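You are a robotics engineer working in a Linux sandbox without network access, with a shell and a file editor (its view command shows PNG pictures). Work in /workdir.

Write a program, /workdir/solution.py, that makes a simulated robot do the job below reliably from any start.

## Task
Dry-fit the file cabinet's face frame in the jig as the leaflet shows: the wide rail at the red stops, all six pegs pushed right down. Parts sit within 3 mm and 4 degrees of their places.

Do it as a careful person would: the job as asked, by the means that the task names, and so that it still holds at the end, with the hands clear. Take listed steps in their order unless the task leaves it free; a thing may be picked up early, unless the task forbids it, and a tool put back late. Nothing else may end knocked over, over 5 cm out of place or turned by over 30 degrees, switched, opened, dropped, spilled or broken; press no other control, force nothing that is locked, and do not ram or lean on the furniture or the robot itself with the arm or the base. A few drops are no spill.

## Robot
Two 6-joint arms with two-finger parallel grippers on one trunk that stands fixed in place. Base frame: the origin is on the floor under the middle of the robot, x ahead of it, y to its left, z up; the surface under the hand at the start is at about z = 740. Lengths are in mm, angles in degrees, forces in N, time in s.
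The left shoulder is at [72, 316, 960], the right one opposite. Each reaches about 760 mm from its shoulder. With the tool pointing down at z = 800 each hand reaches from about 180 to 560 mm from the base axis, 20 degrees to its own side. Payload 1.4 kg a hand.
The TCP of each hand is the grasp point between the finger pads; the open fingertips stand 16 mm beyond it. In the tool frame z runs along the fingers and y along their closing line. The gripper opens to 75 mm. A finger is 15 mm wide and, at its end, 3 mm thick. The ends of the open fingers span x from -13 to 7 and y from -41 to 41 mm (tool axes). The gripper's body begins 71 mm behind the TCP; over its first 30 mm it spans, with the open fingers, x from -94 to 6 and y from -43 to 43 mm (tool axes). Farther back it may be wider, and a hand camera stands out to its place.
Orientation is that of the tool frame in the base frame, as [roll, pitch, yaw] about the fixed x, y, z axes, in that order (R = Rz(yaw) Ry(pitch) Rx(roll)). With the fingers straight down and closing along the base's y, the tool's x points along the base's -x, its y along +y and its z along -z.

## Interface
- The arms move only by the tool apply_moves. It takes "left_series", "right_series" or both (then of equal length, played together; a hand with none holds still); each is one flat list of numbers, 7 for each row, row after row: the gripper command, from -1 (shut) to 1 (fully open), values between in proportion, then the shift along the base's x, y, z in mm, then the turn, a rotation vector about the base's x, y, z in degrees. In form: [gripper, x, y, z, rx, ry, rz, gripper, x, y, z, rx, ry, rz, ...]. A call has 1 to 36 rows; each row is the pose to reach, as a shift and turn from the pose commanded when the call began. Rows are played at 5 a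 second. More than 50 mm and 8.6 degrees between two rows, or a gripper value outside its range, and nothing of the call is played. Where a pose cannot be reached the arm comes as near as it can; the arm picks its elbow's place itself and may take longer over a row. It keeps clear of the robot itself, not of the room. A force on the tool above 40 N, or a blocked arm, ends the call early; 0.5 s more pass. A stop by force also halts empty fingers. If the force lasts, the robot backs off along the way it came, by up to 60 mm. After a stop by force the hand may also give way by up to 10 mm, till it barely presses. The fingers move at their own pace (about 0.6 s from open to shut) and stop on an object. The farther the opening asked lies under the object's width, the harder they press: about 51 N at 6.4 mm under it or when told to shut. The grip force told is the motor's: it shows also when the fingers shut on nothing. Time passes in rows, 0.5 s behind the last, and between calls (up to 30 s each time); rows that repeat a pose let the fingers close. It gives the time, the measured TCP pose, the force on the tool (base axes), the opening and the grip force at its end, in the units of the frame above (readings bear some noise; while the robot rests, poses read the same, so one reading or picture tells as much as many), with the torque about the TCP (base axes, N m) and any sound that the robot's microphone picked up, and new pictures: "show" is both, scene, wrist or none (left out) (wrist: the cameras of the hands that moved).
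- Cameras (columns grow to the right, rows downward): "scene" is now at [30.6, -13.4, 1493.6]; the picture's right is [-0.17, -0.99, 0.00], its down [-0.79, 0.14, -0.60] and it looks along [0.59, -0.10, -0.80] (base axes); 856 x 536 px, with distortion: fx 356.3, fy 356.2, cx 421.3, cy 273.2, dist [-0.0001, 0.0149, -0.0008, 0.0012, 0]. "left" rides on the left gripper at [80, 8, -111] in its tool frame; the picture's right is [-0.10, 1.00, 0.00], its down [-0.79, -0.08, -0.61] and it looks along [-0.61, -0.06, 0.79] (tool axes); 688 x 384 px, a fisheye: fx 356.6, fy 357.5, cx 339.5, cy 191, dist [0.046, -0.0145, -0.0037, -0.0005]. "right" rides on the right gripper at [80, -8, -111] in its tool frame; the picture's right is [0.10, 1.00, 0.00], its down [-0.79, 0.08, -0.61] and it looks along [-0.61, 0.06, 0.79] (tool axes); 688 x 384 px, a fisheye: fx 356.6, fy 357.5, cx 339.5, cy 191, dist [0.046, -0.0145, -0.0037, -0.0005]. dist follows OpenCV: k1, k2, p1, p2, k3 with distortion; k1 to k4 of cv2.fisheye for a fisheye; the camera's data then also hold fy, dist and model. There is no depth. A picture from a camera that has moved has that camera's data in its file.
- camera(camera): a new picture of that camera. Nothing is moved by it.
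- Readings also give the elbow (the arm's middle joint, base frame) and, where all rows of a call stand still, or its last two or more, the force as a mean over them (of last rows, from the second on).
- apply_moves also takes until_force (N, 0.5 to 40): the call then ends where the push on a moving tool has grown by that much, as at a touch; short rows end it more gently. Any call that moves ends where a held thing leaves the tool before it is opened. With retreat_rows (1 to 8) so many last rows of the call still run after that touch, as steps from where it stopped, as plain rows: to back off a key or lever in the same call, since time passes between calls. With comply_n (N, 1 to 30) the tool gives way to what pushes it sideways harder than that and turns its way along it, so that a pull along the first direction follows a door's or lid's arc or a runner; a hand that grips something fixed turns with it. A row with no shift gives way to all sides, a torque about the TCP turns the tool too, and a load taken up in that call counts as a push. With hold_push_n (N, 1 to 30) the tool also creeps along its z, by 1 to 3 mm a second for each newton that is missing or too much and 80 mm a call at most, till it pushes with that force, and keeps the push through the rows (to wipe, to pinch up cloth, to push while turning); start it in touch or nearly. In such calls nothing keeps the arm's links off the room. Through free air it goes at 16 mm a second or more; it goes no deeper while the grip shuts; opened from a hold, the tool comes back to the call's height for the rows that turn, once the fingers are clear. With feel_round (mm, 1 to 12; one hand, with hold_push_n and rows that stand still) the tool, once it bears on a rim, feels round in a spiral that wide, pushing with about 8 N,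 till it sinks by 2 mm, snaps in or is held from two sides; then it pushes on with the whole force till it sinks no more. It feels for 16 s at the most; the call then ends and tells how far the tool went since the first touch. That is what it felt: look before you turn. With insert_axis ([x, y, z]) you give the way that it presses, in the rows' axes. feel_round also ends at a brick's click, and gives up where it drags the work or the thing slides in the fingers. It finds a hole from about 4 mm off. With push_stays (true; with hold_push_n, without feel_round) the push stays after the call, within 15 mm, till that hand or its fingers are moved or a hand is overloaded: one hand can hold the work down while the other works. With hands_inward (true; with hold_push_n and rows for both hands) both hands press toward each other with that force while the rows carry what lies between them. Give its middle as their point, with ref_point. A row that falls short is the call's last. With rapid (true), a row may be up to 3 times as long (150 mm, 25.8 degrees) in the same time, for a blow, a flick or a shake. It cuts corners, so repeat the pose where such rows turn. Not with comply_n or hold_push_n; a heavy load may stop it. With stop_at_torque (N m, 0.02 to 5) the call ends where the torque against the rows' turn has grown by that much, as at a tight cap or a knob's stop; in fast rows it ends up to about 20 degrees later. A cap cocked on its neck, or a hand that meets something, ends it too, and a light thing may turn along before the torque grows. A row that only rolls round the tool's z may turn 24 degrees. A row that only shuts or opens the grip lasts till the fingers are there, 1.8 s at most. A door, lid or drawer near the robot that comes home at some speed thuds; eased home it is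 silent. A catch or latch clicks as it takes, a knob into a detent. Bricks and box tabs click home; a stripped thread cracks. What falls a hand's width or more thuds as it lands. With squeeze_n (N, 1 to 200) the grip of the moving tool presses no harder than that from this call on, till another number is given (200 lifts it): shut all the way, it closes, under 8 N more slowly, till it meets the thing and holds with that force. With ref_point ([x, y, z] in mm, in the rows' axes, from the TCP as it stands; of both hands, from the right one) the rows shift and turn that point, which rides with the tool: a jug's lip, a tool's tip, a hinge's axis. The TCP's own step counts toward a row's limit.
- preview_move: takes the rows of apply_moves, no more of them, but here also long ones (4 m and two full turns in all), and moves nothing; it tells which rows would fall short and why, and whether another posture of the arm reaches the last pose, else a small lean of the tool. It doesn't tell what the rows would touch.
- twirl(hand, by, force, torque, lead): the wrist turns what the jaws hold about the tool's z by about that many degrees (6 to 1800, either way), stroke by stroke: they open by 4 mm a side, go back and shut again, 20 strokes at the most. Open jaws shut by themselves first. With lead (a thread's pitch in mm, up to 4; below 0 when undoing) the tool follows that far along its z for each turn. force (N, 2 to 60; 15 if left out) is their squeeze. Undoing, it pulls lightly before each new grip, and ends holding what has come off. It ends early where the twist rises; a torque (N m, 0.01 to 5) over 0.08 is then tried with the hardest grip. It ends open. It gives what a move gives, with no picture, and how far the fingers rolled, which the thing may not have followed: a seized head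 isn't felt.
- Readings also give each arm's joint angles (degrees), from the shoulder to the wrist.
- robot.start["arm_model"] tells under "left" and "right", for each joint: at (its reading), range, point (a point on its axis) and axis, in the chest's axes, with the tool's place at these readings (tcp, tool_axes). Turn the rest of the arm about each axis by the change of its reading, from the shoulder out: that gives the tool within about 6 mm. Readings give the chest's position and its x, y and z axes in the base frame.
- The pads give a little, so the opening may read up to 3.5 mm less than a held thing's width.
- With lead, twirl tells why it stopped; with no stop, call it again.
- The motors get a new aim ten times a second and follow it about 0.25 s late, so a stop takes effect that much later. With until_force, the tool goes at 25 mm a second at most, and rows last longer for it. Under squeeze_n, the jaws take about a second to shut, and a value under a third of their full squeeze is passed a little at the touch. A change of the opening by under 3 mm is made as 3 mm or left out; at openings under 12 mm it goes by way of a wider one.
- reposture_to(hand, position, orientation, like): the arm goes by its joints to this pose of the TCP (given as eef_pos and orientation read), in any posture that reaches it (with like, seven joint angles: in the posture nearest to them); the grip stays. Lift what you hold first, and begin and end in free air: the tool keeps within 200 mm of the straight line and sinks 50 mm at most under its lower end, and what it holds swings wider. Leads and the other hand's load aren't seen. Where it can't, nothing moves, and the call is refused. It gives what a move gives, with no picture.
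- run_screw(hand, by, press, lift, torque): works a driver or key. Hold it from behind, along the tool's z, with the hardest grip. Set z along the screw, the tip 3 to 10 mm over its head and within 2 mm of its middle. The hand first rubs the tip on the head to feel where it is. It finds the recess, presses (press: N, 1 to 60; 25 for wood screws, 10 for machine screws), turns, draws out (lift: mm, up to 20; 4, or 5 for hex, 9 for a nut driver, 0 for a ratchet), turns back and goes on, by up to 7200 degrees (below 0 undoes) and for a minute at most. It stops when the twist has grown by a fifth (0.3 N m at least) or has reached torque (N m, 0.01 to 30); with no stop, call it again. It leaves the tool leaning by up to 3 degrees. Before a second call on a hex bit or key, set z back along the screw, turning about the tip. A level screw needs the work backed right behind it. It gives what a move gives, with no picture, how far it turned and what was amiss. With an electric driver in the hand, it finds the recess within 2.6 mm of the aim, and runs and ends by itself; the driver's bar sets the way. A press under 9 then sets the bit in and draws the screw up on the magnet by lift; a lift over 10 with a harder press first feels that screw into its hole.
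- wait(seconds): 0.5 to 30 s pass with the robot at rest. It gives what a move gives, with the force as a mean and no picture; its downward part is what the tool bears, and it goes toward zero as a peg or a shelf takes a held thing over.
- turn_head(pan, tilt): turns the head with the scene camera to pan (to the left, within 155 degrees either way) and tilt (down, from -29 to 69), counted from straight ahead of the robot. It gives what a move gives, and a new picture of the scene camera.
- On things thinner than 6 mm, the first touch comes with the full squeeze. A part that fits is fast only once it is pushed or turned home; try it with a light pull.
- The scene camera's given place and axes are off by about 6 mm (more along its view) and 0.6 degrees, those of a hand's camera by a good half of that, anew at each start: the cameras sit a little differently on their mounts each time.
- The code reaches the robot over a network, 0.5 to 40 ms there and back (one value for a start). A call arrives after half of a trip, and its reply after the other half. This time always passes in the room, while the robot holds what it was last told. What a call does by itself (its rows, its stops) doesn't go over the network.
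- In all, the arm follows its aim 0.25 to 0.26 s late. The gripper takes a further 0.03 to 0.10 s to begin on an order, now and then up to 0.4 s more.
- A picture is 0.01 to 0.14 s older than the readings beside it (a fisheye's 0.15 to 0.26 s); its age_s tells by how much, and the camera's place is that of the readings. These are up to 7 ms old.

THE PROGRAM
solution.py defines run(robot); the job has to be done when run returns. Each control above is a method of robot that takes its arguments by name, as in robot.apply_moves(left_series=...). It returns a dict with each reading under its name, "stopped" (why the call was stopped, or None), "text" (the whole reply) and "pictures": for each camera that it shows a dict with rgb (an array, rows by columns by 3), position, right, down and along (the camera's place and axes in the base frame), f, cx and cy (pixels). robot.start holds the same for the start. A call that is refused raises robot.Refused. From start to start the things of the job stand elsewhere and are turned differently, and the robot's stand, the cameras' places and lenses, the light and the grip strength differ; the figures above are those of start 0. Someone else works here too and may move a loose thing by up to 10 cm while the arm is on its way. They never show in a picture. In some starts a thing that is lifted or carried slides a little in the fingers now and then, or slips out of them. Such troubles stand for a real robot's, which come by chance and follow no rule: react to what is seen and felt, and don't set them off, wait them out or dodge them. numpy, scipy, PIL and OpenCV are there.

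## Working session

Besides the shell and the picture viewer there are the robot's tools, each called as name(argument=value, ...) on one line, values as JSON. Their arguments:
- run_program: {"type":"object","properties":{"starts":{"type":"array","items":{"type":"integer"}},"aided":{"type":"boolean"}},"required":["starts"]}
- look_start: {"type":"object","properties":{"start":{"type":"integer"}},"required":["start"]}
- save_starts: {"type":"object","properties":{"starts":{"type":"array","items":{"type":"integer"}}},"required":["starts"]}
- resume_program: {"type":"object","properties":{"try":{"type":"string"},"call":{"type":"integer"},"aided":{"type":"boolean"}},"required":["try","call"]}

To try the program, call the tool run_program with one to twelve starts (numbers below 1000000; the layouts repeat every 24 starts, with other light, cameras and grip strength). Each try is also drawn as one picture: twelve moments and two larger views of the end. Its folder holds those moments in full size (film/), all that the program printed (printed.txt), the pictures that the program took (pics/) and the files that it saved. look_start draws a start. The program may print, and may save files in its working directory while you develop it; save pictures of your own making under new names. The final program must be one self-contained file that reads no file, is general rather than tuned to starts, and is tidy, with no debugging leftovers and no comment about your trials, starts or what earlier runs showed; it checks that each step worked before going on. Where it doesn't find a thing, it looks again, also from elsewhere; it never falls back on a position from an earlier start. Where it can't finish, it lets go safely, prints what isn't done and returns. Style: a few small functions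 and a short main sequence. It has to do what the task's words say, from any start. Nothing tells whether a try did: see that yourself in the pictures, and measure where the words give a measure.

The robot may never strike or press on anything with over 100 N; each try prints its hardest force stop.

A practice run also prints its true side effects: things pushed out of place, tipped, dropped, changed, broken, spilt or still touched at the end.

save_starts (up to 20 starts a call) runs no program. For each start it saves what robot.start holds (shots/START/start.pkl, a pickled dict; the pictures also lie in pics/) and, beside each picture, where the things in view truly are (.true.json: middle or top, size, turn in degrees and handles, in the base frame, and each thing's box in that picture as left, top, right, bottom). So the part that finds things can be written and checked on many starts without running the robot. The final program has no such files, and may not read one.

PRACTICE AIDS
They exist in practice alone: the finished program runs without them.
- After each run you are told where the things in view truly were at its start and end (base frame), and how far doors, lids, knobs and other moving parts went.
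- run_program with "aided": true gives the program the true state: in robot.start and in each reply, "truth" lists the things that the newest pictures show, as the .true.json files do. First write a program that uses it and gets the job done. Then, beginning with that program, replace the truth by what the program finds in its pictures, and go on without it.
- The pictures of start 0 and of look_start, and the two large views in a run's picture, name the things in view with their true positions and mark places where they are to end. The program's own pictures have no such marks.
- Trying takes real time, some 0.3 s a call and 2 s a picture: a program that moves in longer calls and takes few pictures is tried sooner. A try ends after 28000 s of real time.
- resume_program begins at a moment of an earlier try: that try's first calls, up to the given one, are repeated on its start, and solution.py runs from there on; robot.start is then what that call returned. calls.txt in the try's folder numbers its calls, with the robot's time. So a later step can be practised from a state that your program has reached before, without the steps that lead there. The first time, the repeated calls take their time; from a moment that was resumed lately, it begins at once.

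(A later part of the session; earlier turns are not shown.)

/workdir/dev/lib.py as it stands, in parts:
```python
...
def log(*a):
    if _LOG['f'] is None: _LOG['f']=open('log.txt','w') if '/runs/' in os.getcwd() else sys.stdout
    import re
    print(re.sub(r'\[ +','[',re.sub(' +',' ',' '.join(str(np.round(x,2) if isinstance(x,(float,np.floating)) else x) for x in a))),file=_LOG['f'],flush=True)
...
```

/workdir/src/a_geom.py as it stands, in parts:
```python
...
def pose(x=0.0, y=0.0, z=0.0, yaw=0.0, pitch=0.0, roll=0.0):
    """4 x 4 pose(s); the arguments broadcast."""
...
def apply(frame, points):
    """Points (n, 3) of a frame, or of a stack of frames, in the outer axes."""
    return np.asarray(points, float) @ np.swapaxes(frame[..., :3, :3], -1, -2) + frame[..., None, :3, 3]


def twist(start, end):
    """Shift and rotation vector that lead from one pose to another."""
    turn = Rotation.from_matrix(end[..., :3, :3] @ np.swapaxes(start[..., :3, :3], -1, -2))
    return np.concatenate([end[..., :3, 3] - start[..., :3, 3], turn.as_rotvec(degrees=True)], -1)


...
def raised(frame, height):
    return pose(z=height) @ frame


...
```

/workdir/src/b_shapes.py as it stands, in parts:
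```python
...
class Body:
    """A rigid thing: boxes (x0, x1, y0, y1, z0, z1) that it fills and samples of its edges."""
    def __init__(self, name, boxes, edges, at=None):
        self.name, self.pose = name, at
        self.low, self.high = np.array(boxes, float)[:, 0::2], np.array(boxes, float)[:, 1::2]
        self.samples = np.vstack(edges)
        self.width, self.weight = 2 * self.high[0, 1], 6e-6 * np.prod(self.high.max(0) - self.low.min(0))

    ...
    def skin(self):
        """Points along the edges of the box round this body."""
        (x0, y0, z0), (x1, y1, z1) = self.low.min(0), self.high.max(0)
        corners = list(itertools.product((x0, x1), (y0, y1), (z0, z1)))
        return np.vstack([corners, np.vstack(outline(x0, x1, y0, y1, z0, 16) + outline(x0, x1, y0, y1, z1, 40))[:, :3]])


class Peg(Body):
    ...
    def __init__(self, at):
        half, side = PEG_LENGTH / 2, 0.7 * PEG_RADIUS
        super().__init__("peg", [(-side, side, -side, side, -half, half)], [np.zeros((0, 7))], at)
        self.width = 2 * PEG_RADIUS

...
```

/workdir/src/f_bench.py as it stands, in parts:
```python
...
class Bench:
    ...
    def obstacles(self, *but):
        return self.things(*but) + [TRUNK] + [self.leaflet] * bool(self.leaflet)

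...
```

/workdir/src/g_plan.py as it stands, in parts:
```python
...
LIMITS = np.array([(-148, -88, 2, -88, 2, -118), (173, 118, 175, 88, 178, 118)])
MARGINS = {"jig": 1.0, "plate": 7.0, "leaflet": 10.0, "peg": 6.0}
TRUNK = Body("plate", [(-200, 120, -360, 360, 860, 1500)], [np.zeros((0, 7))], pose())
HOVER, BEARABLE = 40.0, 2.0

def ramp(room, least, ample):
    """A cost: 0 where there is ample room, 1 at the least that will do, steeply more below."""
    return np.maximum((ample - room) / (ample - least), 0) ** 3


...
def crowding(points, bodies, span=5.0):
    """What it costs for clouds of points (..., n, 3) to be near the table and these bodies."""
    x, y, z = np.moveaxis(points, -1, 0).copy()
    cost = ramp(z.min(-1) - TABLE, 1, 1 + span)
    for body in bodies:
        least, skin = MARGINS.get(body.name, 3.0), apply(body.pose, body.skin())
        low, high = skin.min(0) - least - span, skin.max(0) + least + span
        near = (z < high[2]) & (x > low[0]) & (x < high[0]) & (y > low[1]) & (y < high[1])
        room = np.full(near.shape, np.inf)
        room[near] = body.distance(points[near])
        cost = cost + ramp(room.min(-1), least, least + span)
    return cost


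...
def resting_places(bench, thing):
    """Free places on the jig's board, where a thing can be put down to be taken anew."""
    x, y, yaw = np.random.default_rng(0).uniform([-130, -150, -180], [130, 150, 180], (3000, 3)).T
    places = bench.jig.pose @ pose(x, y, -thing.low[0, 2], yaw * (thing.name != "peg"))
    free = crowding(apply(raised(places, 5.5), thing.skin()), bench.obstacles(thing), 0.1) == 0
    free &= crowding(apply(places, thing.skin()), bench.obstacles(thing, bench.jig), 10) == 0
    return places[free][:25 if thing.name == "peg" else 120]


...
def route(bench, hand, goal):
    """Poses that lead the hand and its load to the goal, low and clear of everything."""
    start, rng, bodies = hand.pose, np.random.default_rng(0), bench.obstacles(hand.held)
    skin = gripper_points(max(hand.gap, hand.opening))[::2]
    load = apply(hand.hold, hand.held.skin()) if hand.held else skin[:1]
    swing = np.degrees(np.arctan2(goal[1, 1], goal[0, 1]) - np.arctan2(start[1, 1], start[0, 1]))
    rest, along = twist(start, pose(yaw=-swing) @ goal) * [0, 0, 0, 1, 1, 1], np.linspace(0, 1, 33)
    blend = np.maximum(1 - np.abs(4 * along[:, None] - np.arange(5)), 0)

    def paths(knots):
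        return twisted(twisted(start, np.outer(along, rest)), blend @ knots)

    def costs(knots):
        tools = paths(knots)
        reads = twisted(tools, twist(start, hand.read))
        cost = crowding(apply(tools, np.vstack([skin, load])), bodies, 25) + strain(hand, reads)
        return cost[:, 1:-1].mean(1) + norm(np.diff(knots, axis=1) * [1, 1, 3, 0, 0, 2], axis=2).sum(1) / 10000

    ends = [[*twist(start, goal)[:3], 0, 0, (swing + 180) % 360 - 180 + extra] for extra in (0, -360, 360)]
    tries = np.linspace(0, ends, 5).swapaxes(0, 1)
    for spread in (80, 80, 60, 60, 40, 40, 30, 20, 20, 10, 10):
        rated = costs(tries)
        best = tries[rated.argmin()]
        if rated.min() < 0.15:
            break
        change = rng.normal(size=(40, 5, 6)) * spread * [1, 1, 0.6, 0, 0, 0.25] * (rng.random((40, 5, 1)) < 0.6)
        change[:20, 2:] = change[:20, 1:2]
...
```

```bash
cd /workdir; python3 - <<'E'
p='src/g_plan.py';s=open(p).read()
s=s.replace('''MARGINS = {"jig": 1.0,''','''MARGINS = {"table": 1.0, "jig": 1.0,''')
s=s.replace('''TRUNK = Body("plate", [(-200, 120, -360, 360, 860, 1500)], [np.zeros((0, 7))], pose())
''','''ROOM = [Body("table", [(0, 1000, -1000, 1000, 500, TABLE)], [], pose()),
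        Body("trunk", [(-200, 115, -360, 360, 860, 1500)], [], pose())]
''')
s=s.replace('''    cost = ramp(z.min(-1) - TABLE, 1, 1 + span)
''','''    cost = 0
''').replace("to be near the table and these bodies","to be near these bodies")
open(p,'w').write(s)
p='src/f_bench.py';s=open(p).read()
s=s.replace("[TRUNK]","ROOM");open(p,'w').write(s)
p='src/b_shapes.py';s=open(p).read()
s=s.replace("np.vstack(edges)\n        self.width","np.vstack([np.zeros((0, 7)), *edges])\n        self.width").replace("[np.zeros((0, 7))], at","[], at");open(p,'w').write(s)
p='src/d_find.py';s=open(p).read()
s=s.replace("[np.zeros((0, 7))], at","[], at");open(p,'w').write(s)
E
python3 /tmp/p2.py 1 $(seq 0 23) > /tmp/p2.out; grep -v " peg [0-9]" /tmp/p2.out | cut -c1-150 | head -90; echo; awk '$1=="peg" && $2>1' /tmp/p2.out;  grep FAILED /tmp/p2.out
```

```text
0 [482. -80.]
  stile 0.72 left (537,233,762 h3 t15 r0) -> (379,-41,774 h-26 t15 r-0) 1.4s route 40.0 0.2s clear -11 plate strain 0.0 zmax 823
  stile 0.06 right (379,-41,774 h-26 t15 r-0) -> (301,-80,774 h90 t15 r0) 0.1s route 15 0.1s clear 4 plate strain 0.0 zmax 825
  stile 1.73 right (533,-415,762 h-2 t15 r0) -> (451,-157,774 h-74 t15 r-0) 1.4s route 40.0 0.1s clear 23 stile strain 0.0 zmax 852
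  stile 1.06 right (451,-157,774 h106 t30 r0) -> (641,-80,787 h90 t30 r-30) 1.2s route 40.0 0.0s clear 39 jig strain 0.1 zmax 827
  wide rail 0.10 left (498,313,762 h-1 t15 r0) -> (502,128,774 h0 t15 r-0) 0.0s route 40.0 0.0s clear 17 stile strain 0.0 zmax 814
  narrow rail 0.06 right (465,-501,762 h0 t15 r0) -> (482,-181,774 h0 t15 r0) 0.0s route 40.0 0.0s clear 15 stile strain 0.0 zmax 814
  narrow rail 0.11 right (482,-604,761 h12 t30 r0) -> (482,-294,774 h0 t30 r0) 0.0s route 40.0 0.0s clear 19 stile strain 0.0 zmax 814
1 [432.  70.]
  stile 0.06 left (454,391,762 h-2 t15 r0) -> (251,70,774 h-90 t15 r-0) 0.1s route 40.0 0.1s clear 21 jig strain 0.0 zmax 815
  stile 1.57 right (568,-255,761 h-2 t30 r0) -> (442,-58,774 h-55 t30 r-0) 1.3s route 40.0 0.0s clear 18 stile strain 0.0 zmax 814
  stile 0.87 left (442,-58,774 h-55 t30 r-0) -> (596,70,786 h-90 t30 r20) 1.4s route 40.0 0.0s clear 33 stile strain 0.1 zmax 826
  wide rail 0.06 left (387,477,762 h3 t15 r0) -> (432,278,774 h0 t15 r0) 0.0s route 40.0 0.0s clear 17 stile strain 0.0 zmax 814
  narrow rail 0.06 right (501,-372,762 h1 t15 r0) -> (432,-31,774 h0 t15 r0) 0.0s route 40.0 0.0s clear 15 stile strain 0.0 zmax 814
  narrow rail 0.06 right (418,-469,762 h-9 t15 r0) -> (432,-144,774 h0 t15 r-0) 0.0s route 40.0 0.0s clear 19 stile strain 0.0 zmax 814
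2 [432.  20.]
  stile 0.06 left (445,345,762 h0 t15 r0) -> (251,20,774 h-90 t15 r0) 0.1s route 40.0 0.1s clear 18 plate strain 0.0 zmax 815
  stile 1.60 right (432,-300,762 h-2 t15 r0) -> (432,-55,774 h-63 t15 r-0) 1.3s route 40.0 0.1s clear 22 stile strain 0.0 zmax 852
  stile 0.94 left (432,-55,774 h-63 t30 r-0) -> (593,20,787 h-90 t30 r25) 1.3s route 40.0 0.0s clear 39 jig strain 0.0 zmax 827
  wide rail 0.16 left (439,415,762 h-2 t15 r0) -> (452,228,774 h0 t15 r-0) 0.0s route 40.0 0.0s clear 17 stile strain 0.0 zmax 814
  narrow rail 0.06 right (462,-397,762 h1 t15 r0) -> (432,-81,774 h0 t15 r0) 0.0s route 40.0 0.0s clear 15 stile strain 0.0 zmax 814
  narrow rail 0.06 right (503,-486,762 h-5 t15 r0) -> (432,-194,774 h0 t15 r-0) 0.0s route 40.0 0.0s clear 19 stile strain 0.0 zmax 814
3 [382. -30.]
  stile 0.68 left (507,292,762 h3 t15 r0) -> (216,-30,785 h-90 t15 r-15) 1.3s route 40.0 0.2s clear 16 peg strain 0.0 zmax 866
  stile 1.39 right (463,-356,762 h0 t15 r0) -> (382,-105,774 h-63 t15 r0) 1.4s route 40.0 0.1s clear 23 stile strain 0.0 zmax 852
  stile 0.74 right (382,-105,774 h117 t30 r-0) -> (548,-30,785 h90 t30 r-15) 1.3s route 40.0 0.0s clear 38 jig strain 0.0 zmax 825
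  wide rail 0.06 left (426,378,762 h-1 t15 r0) -> (382,178,774 h0 t15 r-0) 0.0s route 40.0 0.0s clear 17 stile strain 0.0 zmax 814
  narrow rail 0.06 right (369,-425,762 h-3 t15 r0) -> (382,-131,774 h0 t15 r-0) 0.0s route 15 0.1s clear 9 stile strain 0.0 zmax 862
  narrow rail 0.06 right (436,-540,762 h-2 t15 r0) -> (382,-244,774 h0 t15 r-0) 0.0s route 40.0 0.0s clear 19 stile strain 0.0 zmax 814
4 [482.  70.]
  stile 0.06 left (481,400,762 h0 t15 r0) -> (301,70,774 h-90 t15 r0) 0.1s route 40.0 0.0s clear 21 jig strain 0.0 zmax 814
  stile 1.84 right (554,-267,762 h-2 t15 r0) -> (467,-63,774 h-65 t15 r-0) 1.1s route 40.0 0.1s clear 25 stile strain 0.1 zmax 849
  stile 1.08 left (459,-45,774 h-65 t30 r-0) -> (641,90,787 h-90 t30 r30) 1.2s route 40.0 0.0s clear 39 jig strain 0.1 zmax 827
  wide rail 0.06 left (459,479,762 h-2 t15 r0) -> (482,278,774 h0 t15 r-0) 0.0s route 40.0 0.0s clear 17 stile strain 0.0 zmax 814
  narrow rail 0.10 right (480,-338,761 h-2 t30 r0) -> (482,-31,774 h0 t30 r-0) 0.0s route 40.0 0.0s clear 14 stile strain 0.0 zmax 814
  narrow rail 0.06 right (502,-449,762 h13 t15 r0) -> (482,-144,774 h0 t15 r-0) 0.0s route 40.0 0.0s clear 19 stile strain 0.0 zmax 814
5 [382. -80.]
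  stile 0.68 left (403,243,762 h3 t15 r0) -> (216,-80,785 h-90 t15 r-15) 1.3s route 15 0.2s clear 8 plate strain 0.0 zmax 870
  stile 0.80 right (404,-400,762 h-2 t-15 r0) -> (550,-100,784 h-90 t-15 r10) 1.3s route 15 0.4s clear -2 stile strain 0.1 zmax 842
  wide rail 0.06 left (453,327,762 h-2 t15 r0) -> (382,128,774 h0 t15 r-0) 0.0s route 40.0 0.0s clear 17 stile strain 0.0 zmax 814
  narrow rail 0.06 right (370,-468,762 h-2 t15 r0) -> (382,-181,774 h0 t15 r-0) 0.0s route 40.0 0.1s clear 13 plate strain 0.0 zmax 835
  narrow rail 0.06 right (413,-584,762 h-5 t15 r0) -> (382,-294,774 h0 t15 r-0) 0.0s route 40.0 0.0s clear 19 stile strain 0.0 zmax 814
6 [382.  20.]
  stile 0.68 left (438,349,762 h2 t15 r0) -> (216,20,785 h-90 t15 r-15) 1.5s route 40.0 0.2s clear 14 leaflet strain 0.0 zmax 856
  stile 0.82 right (422,-314,760 h-1 t45 r0) -> (550,20,783 h90 t45 r-10) 1.4s route 40.0 0.1s clear 11 plate strain 0.1 zmax 855
  wide rail 0.06 left (369,425,762 h1 t15 r0) -> (382,228,774 h0 t15 r0) 0.0s route 15 0.1s clear 15 plate strain 0.0 zmax 814
  narrow rail 0.06 right (407,-407,762 h9 t15 r0) -> (382,-81,774 h0 t15 r0) 0.0s route 40.0 0.0s clear 14 stile strain 0.0 zmax 814
  narrow rail 0.06 right (394,-525,762 h-4 t15 r0) -> (382,-194,774 h0 t15 r-0) 0.0s route 40.0 0.0s clear 19 stile strain 0.0 zmax 814
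7 [382.  20.]
  stile 0.68 left (431,333,762 h1 t15 r0) -> (216,20,785 h-90 t15 r-15) 1.5s route 40.0 0.2s clear 14 leaflet strain 0.0 zmax 883
  stile 1.41 right (448,-305,762 h1 t15 r0) -> (392,-108,774 h-55 t15 r0) 1.3s route 40.0 0.1s clear 26 stile strain 0.0 zmax 852
  stile 0.75 left (392,-108,774 h-55 t30 r-0) -> (548,20,785 h-90 t30 r15) 1.2s route 40.0 0.0s clear 33 stile strain 0.0 zmax 825
  wide rail 0.06 left (414,434,762 h1 t15 r0) -> (382,228,774 h0 t15 r0) 0.0s route 40.0 0.0s clear 17 stile strain 0.0 zmax 814
  narrow rail 0.06 right (398,-384,762 h2 t15 r0) -> (382,-81,774 h0 t15 r0) 0.0s route 40.0 0.1s clear 14 stile strain 0.0 zmax 818
  narrow rail 0.06 right (381,-495,762 h-15 t15 r0) -> (382,-194,774 h0 t15 r0) 0.0s route 40.0 0.0s clear 19 plate strain 0.1 zmax 828
8 [432.  70.]
  stile 0.06 left (460,395,762 h0 t15 r0) -> (251,70,774 h-90 t15 r0) 0.1s route 40.0 0.1s clear 22 jig strain 0.0 zmax 815
  stile 1.53 right (500,-269,762 h2 t15 r0) -> (442,-58,774 h-55 t15 r0) 1.3s route 40.0 0.0s clear 11 stile strain 0.0 zmax 814
  stile 0.87 left (442,-58,774 h-55 t30 r0) -> (596,70,786 h-90 t30 r20) 1.4s route 40.0 0.0s clear 33 stile strain 0.1 zmax 826
  wide rail 0.06 left (446,462,762 h-1 t15 r0) -> (432,278,774 h0 t15 r-0) 0.0s route 40.0 0.0s clear 17 stile strain 0.0 zmax 814
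  narrow rail 0.06 right (453,-365,762 h-2 t15 r0) -> (432,-31,774 h0 t15 r-0) 0.0s route 40.0 0.0s clear 15 stile strain 0.0 zmax 814
  narrow rail 0.06 right (513,-438,762 h-1 t15 r0) -> (432,-144,774 h0 t15 r-0) 0.0s route 40.0 0.0s clear 19 stile strain 0.0 zmax 814
9 [432. -80.]
  stile 0.06 left (490,252,762 h1 t15 r0) -> (251,-80,774 h-90 t15 r0) 0.1s route 40.0 0.0s clear 16 leaflet strain 0.0 zmax 814
  stile 1.13 right (453,-418,760 h0 t0 r0) -> (594,-100,786 h-90 t0 r25) 1.4s route 40.0 0.0s clear 11 stile strain 0.2 zmax 826
  wide rail 0.16 left (410,325,761 h0 t30 r0) -> (412,128,774 h0 t30 r0) 0.0s route 40.0 0.0s clear 17 stile strain 0.0 zmax 814
  narrow rail 0.06 right (396,-480,762 h-2 t15 r0) -> (432,-181,774 h0 t15 r-0) 0.0s route 40.0 0.0s clear 14 stile strain 0.0 zmax 814
  narrow rail 0.10 right (488,-604,761 h-10 t30 r0) -> (432,-294,774 h0 t30 r0) 0.0s route 40.0 0.0s clear 19 stile strain 0.0 zmax 814
10 [482. -80.]
  stile 0.10 left (591,246,761 h0 t30 r0) -> (301,-80,774 h-90 t30 r0) 0.1s route 40.0 0.1s clear 18 leaflet strain 0.0 zmax 867
  stile 1.72 right (530,-399,762 h-2 t15 r0) -> (451,-157,774 h-74 t15 r-0) 1.2s route 40.0 0.1s clear 20 stile strain 0.0 zmax 852
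  stile 1.06 right (451,-157,774 h106 t30 r0) -> (641,-80,787 h90 t30 r-30) 1.3s route 40.0 0.0s clear 39 jig strain 0.1 zmax 827
  wide rail 0.06 left (488,311,762 h1 t15 r0) -> (482,128,774 h0 t15 r0) 0.0s route 40.0 0.0s clear 17 stile strain 0.0 zmax 814
  narrow rail 0.10 right (523,-489,761 h7 t30 r0) -> (482,-181,774 h0 t30 r-0) 0.0s route 40.0 0.0s clear 14 stile strain 0.0 zmax 814
  narrow rail 0.28 right (576,-606,760 h3 t45 r0) -> (482,-294,773 h0 t45 r0) 0.0s route 40.0 0.0s clear 19 stile strain 0.0 zmax 813
11 [482.  20.]
  stile 0.10 left (587,342,761 h-3 t30 r0) -> (301,20,774 h-90 t30 r-0) 0.1s route 40.0 0.1s clear 13 leaflet strain 0.0 zmax 867
  stile 1.87 right (486,-304,762 h4 t15 r0) -> (467,-113,774 h-65 t15 r0) 1.3s route 40.0 0.0s clear 11 stile strain 0.0 zmax 814
  stile 1.21 left (459,-95,773 h-65 t45 r0) -> (641,40,786 h-90 t45 r30) 1.1s route 40.0 0.0s clear 39 narrow rail strain 0.1 zmax 826
  wide rail 0.10 left (524,415,762 h0 t15 r0) -> (462,228,774 h0 t15 r0) 0.0s route 40.0 0.0s clear 17 stile strain 0.0 zmax 814
  narrow rail 0.06 right (490,-379,762 h1 t15 r0) -> (482,-81,774 h0 t15 r0) 0.0s route 40.0 0.0s clear 14 stile strain 0.0 zmax 814
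  narrow rail 0.06 right (474,-476,762 h-11 t15 r0) -> (482,-194,774 h0 t15 r0) 0.0s route 40.0 0.0s clear 19 stile strain 0.0 zmax 814
12 [382.  20.]
  stile 0.68 left (437,331,762 h1 t15 r0) -> (216,20,785 h-90 t15 r-15) 1.5s route 40.0 0.2s clear 8 leaflet strain 0.0 zmax 856
  stile 1.41 right (459,-310,762 h0 t15 r0) -> (392,-108,774 h-55 t15 r0) 1.4s route 40.0 0.1s clear 26 stile strain 0.0 zmax 852
  stile 0.75 left (392,-108,774 h-55 t30 r0) -> (548,20,785 h-90 t30 r15) 1.3s route 40.0 0.0s clear 33 stile strain 0.0 zmax 825
  wide rail 0.06 left (376,422,762 h2 t15 r0) -> (382,228,774 h0 t15 r0) 0.0s route 40.0 0.1s clear 17 peg strain 0.0 zmax 841
  narrow rail 0.06 right (376,-386,762 h-3 t15 r0) -> (382,-81,774 h0 t15 r-0) 0.0s route 40.0 0.1s clear 15 plate strain 0.0 zmax 835
  narrow rail 0.06 right (388,-492,762 h-7 t15 r0) -> (382,-194,774 h0 t15 r-0) 0.0s route 40.0 0.0s clear 19 stile strain 0.0 zmax 814
13 [482. 120.]

  peg 3.16 left (401,463,758 h3 t45 r10) -> (257,238,809 h60 t-45 r0) 0.7s route 40.0 0.0s clear 27 peg strain 0.0 zmax 849
  peg 1.63 left (182,431,779 h14 t-40 r0) -> (400,-17,791 h-150 t-40 r-0) 0.7s route 40.0 0.0s clear 6 plate strain 0.1 zmax 831
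```

```bash
cd /workdir; python3 - <<'E'
p='src/g_plan.py';s=open(p).read()
a=s.index("    ends = [[*twist");
s=s[:a]+'''    def climb(tries):
        for spread in np.geomspace(100, 8, 20):
            rated = costs(tries)
            best = tries[rated.argmin()]
            if rated.min() < 0.12:
                break
            change = rng.normal(size=(30, 6, 6)) * spread * [1, 1, 0.5, 0, 0, 0.25] * (rng.random((30, 6, 1)) < 0.5)
            change[:10, 2:] = change[:10, 1:2]
            change[0] = change[:, 0] = change[:, -1] = 0
            tries = best + change
        return rated.min(), best

    ends = [[*twist(start, goal)[:3], 0, 0, (swing + 180) % 360 - 180 + extra] for extra in (0, -360, 360)]
    found = []
    while len(found) < 6 and all(cost > 0.3 for cost, _ in found):
        found.append(climb(np.linspace(0, ends, 6).swapaxes(0, 1)))
    log("route", [round(float(c), 2) for c, _ in found])
    return paths(min(found, key=lambda pair: pair[0])[1])[2::2]
'''
s=s.replace("np.linspace(0, 1, 33)","np.linspace(0, 1, 41)").replace("np.abs(4 * along[:, None] - np.arange(5))","np.abs(5 * along[:, None] - np.arange(6))")
s=s.replace("return cost[:, 1:-1].mean(1) +","return (cost + cost ** 3)[:, 1:-1].mean(1) +")
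s=s.replace('''    free &= crowding(apply(places, thing.skin()), bench.obstacles(thing, bench.jig), 10) == 0
''','''    for height in (0, HOVER + 15):
        free &= crowding(apply(raised(places, height), thing.skin()), bench.obstacles(thing, bench.jig), 10) == 0
''')
open(p,'w').write(s)
E
python3 /tmp/p2.py 1 $(seq 0 23) > /tmp/p2.out;  awk '/^[0-9]/{s=$0} {for(i=1;i<NF;i++) if(($i=="clear" && $(i+1)<12) || ($i=="strain" && $(i+1)>.5) || ($i=="zmax" && $(i+1)>875)) {print s,$0;break}}' /tmp/p2.out;  grep FAILED /tmp/p2.out
```

```text
0 [482. -80.]   stile 1.73 right (533,-415,762 h-2 t15 r0) -> (451,-157,774 h-74 t15 r-0) 1.3s route 40.0 0.2s clear 20 plate strain 0.0 zmax 900
1 [432.  70.]   stile 0.06 left (454,391,762 h-2 t15 r0) -> (251,70,774 h-90 t15 r-0) 0.1s route 40.0 0.1s clear 28 leaflet strain 0.0 zmax 919
2 [432.  20.]   stile 0.06 left (445,345,762 h0 t15 r0) -> (251,20,774 h-90 t15 r0) 0.1s route 40.0 0.1s clear 31 wide rail strain 0.0 zmax 892
2 [432.  20.]   stile 1.60 right (432,-300,762 h-2 t15 r0) -> (432,-55,774 h-63 t15 r-0) 1.3s route 40.0 0.1s clear 30 plate strain 0.0 zmax 883
2 [432.  20.]   narrow rail 0.06 right (462,-397,762 h1 t15 r0) -> (432,-81,774 h0 t15 r0) 0.0s route 40.0 0.1s clear 21 stile strain 0.1 zmax 883
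3 [382. -30.]   stile 0.68 left (507,292,762 h3 t15 r0) -> (216,-30,785 h-90 t15 r-15) 1.6s route 40.0 0.1s clear 27 plate strain 0.1 zmax 901
3 [382. -30.]   stile 1.39 right (463,-356,762 h0 t15 r0) -> (382,-105,774 h-63 t15 r0) 1.2s route 40.0 0.1s clear 31 narrow rail strain 0.0 zmax 883
3 [382. -30.]   narrow rail 0.06 right (369,-425,762 h-3 t15 r0) -> (382,-131,774 h0 t15 r-0) 0.0s route 15 0.1s clear 19 plate strain 0.0 zmax 878
3 [382. -30.]   peg 0.01 left (287,455,786 h-70 t-10 r0) -> (201,178,812 h40 t-10 r-0) 0.2s route 40.0 0.0s clear 9 trunk strain 0.0 zmax 852
4 [482.  70.]   stile 1.84 right (554,-267,762 h-2 t15 r0) -> (467,-63,774 h-65 t15 r-0) 1.3s route 40.0 0.1s clear 24 plate strain 0.1 zmax 880
4 [482.  70.]   peg 0.86 left (507,612,776 h-20 t55 r0) -> (657,-27,807 h-30 t55 r-0) 0.6s route 40.0 0.0s clear 22 holder strain 0.6 zmax 847
5 [382. -80.]   stile 0.68 left (403,243,762 h3 t15 r0) -> (216,-80,785 h-90 t15 r-15) 1.4s route 15 0.4s clear 12 plate strain 0.0 zmax 883
5 [382. -80.]   stile 0.80 right (404,-400,762 h-2 t-15 r0) -> (550,-100,784 h-90 t-15 r10) 1.4s route 15 4.3s clear 8 stile strain 0.4 zmax 901
5 [382. -80.]   narrow rail 0.06 right (370,-468,762 h-2 t15 r0) -> (382,-181,774 h0 t15 r-0) 0.0s route 40.0 0.1s clear 19 plate strain 0.0 zmax 883
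5 [382. -80.]   peg 0.01 left (329,405,786 h-80 t-10 r0) -> (201,128,812 h40 t-10 r0) 0.2s route 40.0 0.0s clear 9 trunk strain 0.0 zmax 852
5 [382. -80.]   peg 0.01 right (257,14,793 h-10 t-10 r-0) -> (201,-294,812 h40 t-10 r0) 0.1s route 40.0 0.0s clear 9 trunk strain 0.1 zmax 919
6 [382.  20.]   stile 0.68 left (438,349,762 h2 t15 r0) -> (216,20,785 h-90 t15 r-15) 1.4s route 40.0 0.1s clear 27 plate strain 0.0 zmax 901
6 [382.  20.]   wide rail 0.06 left (369,425,762 h1 t15 r0) -> (382,228,774 h0 t15 r0) 0.0s route 15 0.1s clear 18 plate strain 0.0 zmax 878
6 [382.  20.]   narrow rail 0.06 right (407,-407,762 h9 t15 r0) -> (382,-81,774 h0 t15 r0) 0.0s route 40.0 0.1s clear 19 plate strain 0.0 zmax 883
6 [382.  20.]   peg 0.01 left (287,505,786 h70 t-10 r0) -> (201,228,812 h40 t-10 r0) 0.1s route 40.0 0.0s clear 9 trunk strain 0.0 zmax 852
6 [382.  20.]   peg 0.02 left (329,505,786 h-70 t-10 r0) -> (201,-81,812 h40 t-10 r-0) 0.1s route 40.0 0.0s clear 9 trunk strain 0.0 zmax 852
7 [382.  20.]   stile 0.68 left (431,333,762 h1 t15 r0) -> (216,20,785 h-90 t15 r-15) 1.2s route 40.0 0.1s clear 24 plate strain 0.0 zmax 901
7 [382.  20.]   stile 1.41 right (448,-305,762 h1 t15 r0) -> (392,-108,774 h-55 t15 r0) 1.4s route 40.0 0.1s clear 27 stile strain 0.0 zmax 883
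7 [382.  20.]   narrow rail 0.06 right (398,-384,762 h2 t15 r0) -> (382,-81,774 h0 t15 r0) 0.0s route 40.0 0.1s clear 19 plate strain 0.0 zmax 883
7 [382.  20.]   narrow rail 0.06 right (381,-495,762 h-15 t15 r0) -> (382,-194,774 h0 t15 r0) 0.0s route 40.0 0.0s clear 19 plate strain 0.0 zmax 883
7 [382.  20.]   peg 0.01 left (287,505,786 h70 t-10 r0) -> (201,228,812 h40 t-10 r0) 0.2s route 40.0 0.0s clear 9 trunk strain 0.0 zmax 852
7 [382.  20.]   peg 0.02 left (329,505,786 h-70 t-10 r0) -> (201,-81,812 h40 t-10 r-0) 0.1s route 40.0 0.0s clear 9 trunk strain 0.0 zmax 852
8 [432.  70.]   stile 0.06 left (460,395,762 h0 t15 r0) -> (251,70,774 h-90 t15 r0) 0.1s route 40.0 0.1s clear 24 plate strain 0.0 zmax 957
9 [432. -80.]   narrow rail 0.06 right (396,-480,762 h-2 t15 r0) -> (432,-181,774 h0 t15 r-0) 0.0s route 40.0 0.1s clear 21 stile strain 0.0 zmax 883
9 [432. -80.]   peg 0.09 left (235,386,778 h106 t30 r0) -> (251,-176,810 h-90 t30 r-0) 0.1s route 40.0 0.0s clear 16 trunk strain 0.0 zmax 880
10 [482. -80.]   stile 1.72 right (530,-399,762 h-2 t15 r0) -> (451,-157,774 h-74 t15 r-0) 1.3s route 40.0 0.2s clear 20 plate strain 0.0 zmax 900
11 [482.  20.]   stile 0.10 left (587,342,761 h-3 t30 r0) -> (301,20,774 h-90 t30 r-0) 0.1s route 40.0 0.2s clear 28 plate strain 0.0 zmax 922
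11 [482.  20.]   stile 1.87 right (486,-304,762 h4 t15 r0) -> (467,-113,774 h-65 t15 r0) 1.0s route 40.0 0.1s clear 29 stile strain 0.0 zmax 882
11 [482.  20.]   peg 0.00 left (279,496,780 h-56 t0 r0) -> (302,-80,812 h-160 t0 r0) 0.1s route 40.0 0.0s clear 17 peg strain 0.0 zmax 876
12 [382.  20.]   stile 0.68 left (437,331,762 h1 t15 r0) -> (216,20,785 h-90 t15 r-15) 1.5s route 40.0 0.1s clear 27 plate strain 0.0 zmax 901
12 [382.  20.]   stile 1.41 right (459,-310,762 h0 t15 r0) -> (392,-108,774 h-55 t15 r0) 1.6s route 40.0 0.1s clear 27 stile strain 0.0 zmax 883
12 [382.  20.]   wide rail 0.06 left (376,422,762 h2 t15 r0) -> (382,228,774 h0 t15 r0) 0.0s route 40.0 0.0s clear 17 plate strain 0.0 zmax 883
12 [382.  20.]   narrow rail 0.06 right (376,-386,762 h-3 t15 r0) -> (382,-81,774 h0 t15 r-0) 0.0s route 40.0 0.1s clear 19 plate strain 0.0 zmax 883
12 [382.  20.]   peg 0.02 left (329,505,786 h-70 t-10 r0) -> (201,-81,812 h40 t-10 r-0) 0.1s route 40.0 0.0s clear 9 trunk strain 0.0 zmax 852
13 [482. 120.]   stile 0.10 left (583,431,761 h-2 t30 r0) -> (301,120,774 h-90 t30 r-0) 0.1s route 40.0 0.3s clear 19 leaflet strain 0.0 zmax 903
13 [482. 120.]   stile 1.74 right (543,-205,761 h-1 t30 r0) -> (371,120,774 h88 t30 r-0) 1.2s route 40.0 0.1s clear 21 plate strain 0.0 zmax 880
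13 [482. 120.]   stile 1.04 left (371,120,774 h-92 t-15 r0) -> (641,120,788 h90 t-15 r-30) 1.1s route 40.0 0.4s clear 16 trunk strain 0.7 zmax 915
14 [482. -80.]   stile 1.72 right (509,-418,762 h1 t15 r0) -> (451,-157,774 h-74 t15 r0) 1.2s route 40.0 0.1s clear 27 stile strain 0.0 zmax 882
15 [432.  70.]   stile 1.53 right (477,-251,762 h1 t15 r0) -> (442,-58,774 h-55 t15 r0) 1.2s route 40.0 0.1s clear 27 stile strain 0.1 zmax 883
15 [432.  70.]   narrow rail 0.06 right (415,-341,762 h-7 t15 r0) -> (432,-31,774 h0 t15 r-0) 0.0s route 40.0 0.1s clear 21 stile strain 0.0 zmax 883
15 [432.  70.]   peg 0.30 left (229,563,776 h-6 t55 r0) -> (607,-27,807 h-30 t55 r-0) 0.0s route 40.0 0.0s clear 18 plate strain 0.0 zmax 877
16 [482. -80.]   stile 1.24 left (631,226,760 h-2 t45 r0) -> (402,-92,773 h-12 t45 r-0) 1.2s route 40.0 0.2s clear 31 jig strain 0.0 zmax 935
16 [482. -80.]   stile 0.06 right (442,-101,774 h-12 t15 r0) -> (301,-80,774 h90 t15 r-0) 0.1s route 40.0 0.1s clear 33 jig strain 0.0 zmax 885
16 [482. -80.]   stile 1.76 right (526,-408,762 h2 t15 r0) -> (446,-138,774 h-74 t15 r0) 1.1s route 40.0 0.1s clear 10 stile strain 0.0 zmax 843
17 [382. -30.]   stile 0.68 left (436,293,762 h1 t15 r0) -> (216,-30,785 h-90 t15 r-15) 1.3s route 40.0 0.1s clear 27 plate strain 0.0 zmax 901
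17 [382. -30.]   stile 1.39 right (460,-359,762 h1 t15 r0) -> (382,-105,774 h-63 t15 r0) 1.2s route 40.0 0.1s clear 36 narrow rail strain 0.0 zmax 883
17 [382. -30.]   narrow rail 0.06 right (384,-433,762 h0 t15 r0) -> (382,-131,774 h0 t15 r0) 0.0s route 40.0 0.1s clear 19 plate strain 0.0 zmax 883
19 [382. -30.]   stile 0.68 left (423,292,762 h2 t15 r0) -> (216,-30,785 h-90 t15 r-15) 1.3s route 40.0 0.1s clear 17 plate strain 0.0 zmax 901
19 [382. -30.]   stile 1.39 right (429,-342,762 h0 t15 r0) -> (382,-105,774 h-63 t15 r0) 1.4s route 40.0 0.1s clear 26 plate strain 0.0 zmax 883
19 [382. -30.]   wide rail 0.06 left (380,375,762 h0 t15 r0) -> (382,178,774 h0 t15 r0) 0.0s route 40.0 0.0s clear 19 plate strain 0.0 zmax 883
19 [382. -30.]   narrow rail 0.06 right (386,-422,762 h0 t15 r0) -> (382,-131,774 h0 t15 r0) 0.0s route 40.0 0.1s clear 19 plate strain 0.0 zmax 883
19 [382. -30.]   peg 0.02 left (521,429,780 h-92 t-10 r0) -> (201,178,812 h40 t-10 r0) 0.2s route 40.0 0.0s clear 9 trunk strain 0.0 zmax 852
20 [482.  70.]   stile 1.79 right (493,-260,762 h-3 t15 r0) -> (467,-63,774 h-65 t15 r-0) 1.2s route 40.0 0.1s clear 23 stile strain 0.1 zmax 882
20 [482.  70.]   peg 0.86 left (548,553,782 h20 t55 r0) -> (657,-27,807 h-30 t55 r-0) 0.6s route 40.0 0.0s clear 25 wide rail strain 0.6 zmax 847
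21 [432. -80.]   narrow rail 0.06 right (437,-476,762 h0 t15 r0) -> (432,-181,774 h0 t15 r0) 0.0s route 40.0 0.1s clear 19 stile strain 0.0 zmax 920
22 [482. -30.]   stile 1.86 right (517,-344,762 h1 t15 r0) -> (451,-107,774 h-74 t15 r0) 1.0s route 40.0 0.1s clear 21 stile strain 0.0 zmax 882
23 [382. -80.]   stile 0.68 left (435,235,762 h0 t15 r0) -> (216,-80,785 h-90 t15 r-15) 1.4s route 40.0 0.1s clear 27 plate strain 0.0 zmax 901
23 [382. -80.]   stile 1.05 right (466,-405,760 h-4 t0 r0) -> (550,-100,783 h-90 t0 r10) 1.5s route 40.0 0.0s clear 10 stile strain 0.4 zmax 823
23 [382. -80.]   wide rail 0.06 left (376,316,762 h3 t15 r0) -> (382,128,774 h0 t15 r0) 0.0s route 40.0 0.1s clear 16 plate strain 0.0 zmax 883
23 [382. -80.]   narrow rail 0.06 right (404,-500,762 h0 t15 r0) -> (382,-181,774 h0 t15 r0) 0.0s route 40.0 0.1s clear 19 plate strain 0.0 zmax 883
23 [382. -80.]   peg 0.01 left (287,405,786 h-80 t-10 r0) -> (201,128,812 h40 t-10 r0) 0.2s route 40.0 0.0s clear 9 trunk strain 0.0 zmax 852
23 [382. -80.]   peg 0.01 right (257,14,793 h-10 t-10 r-0) -> (201,-294,812 h40 t-10 r0) 0.1s route 40.0 0.0s clear 9 trunk strain 0.1 zmax 919
23 [382. -80.]   peg 1.63 left (182,431,779 h14 t-40 r0) -> (400,-17,791 h-150 t-40 r-0) 0.9s route 40.0 0.1s clear 6 plate strain 0.1 zmax 853
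```

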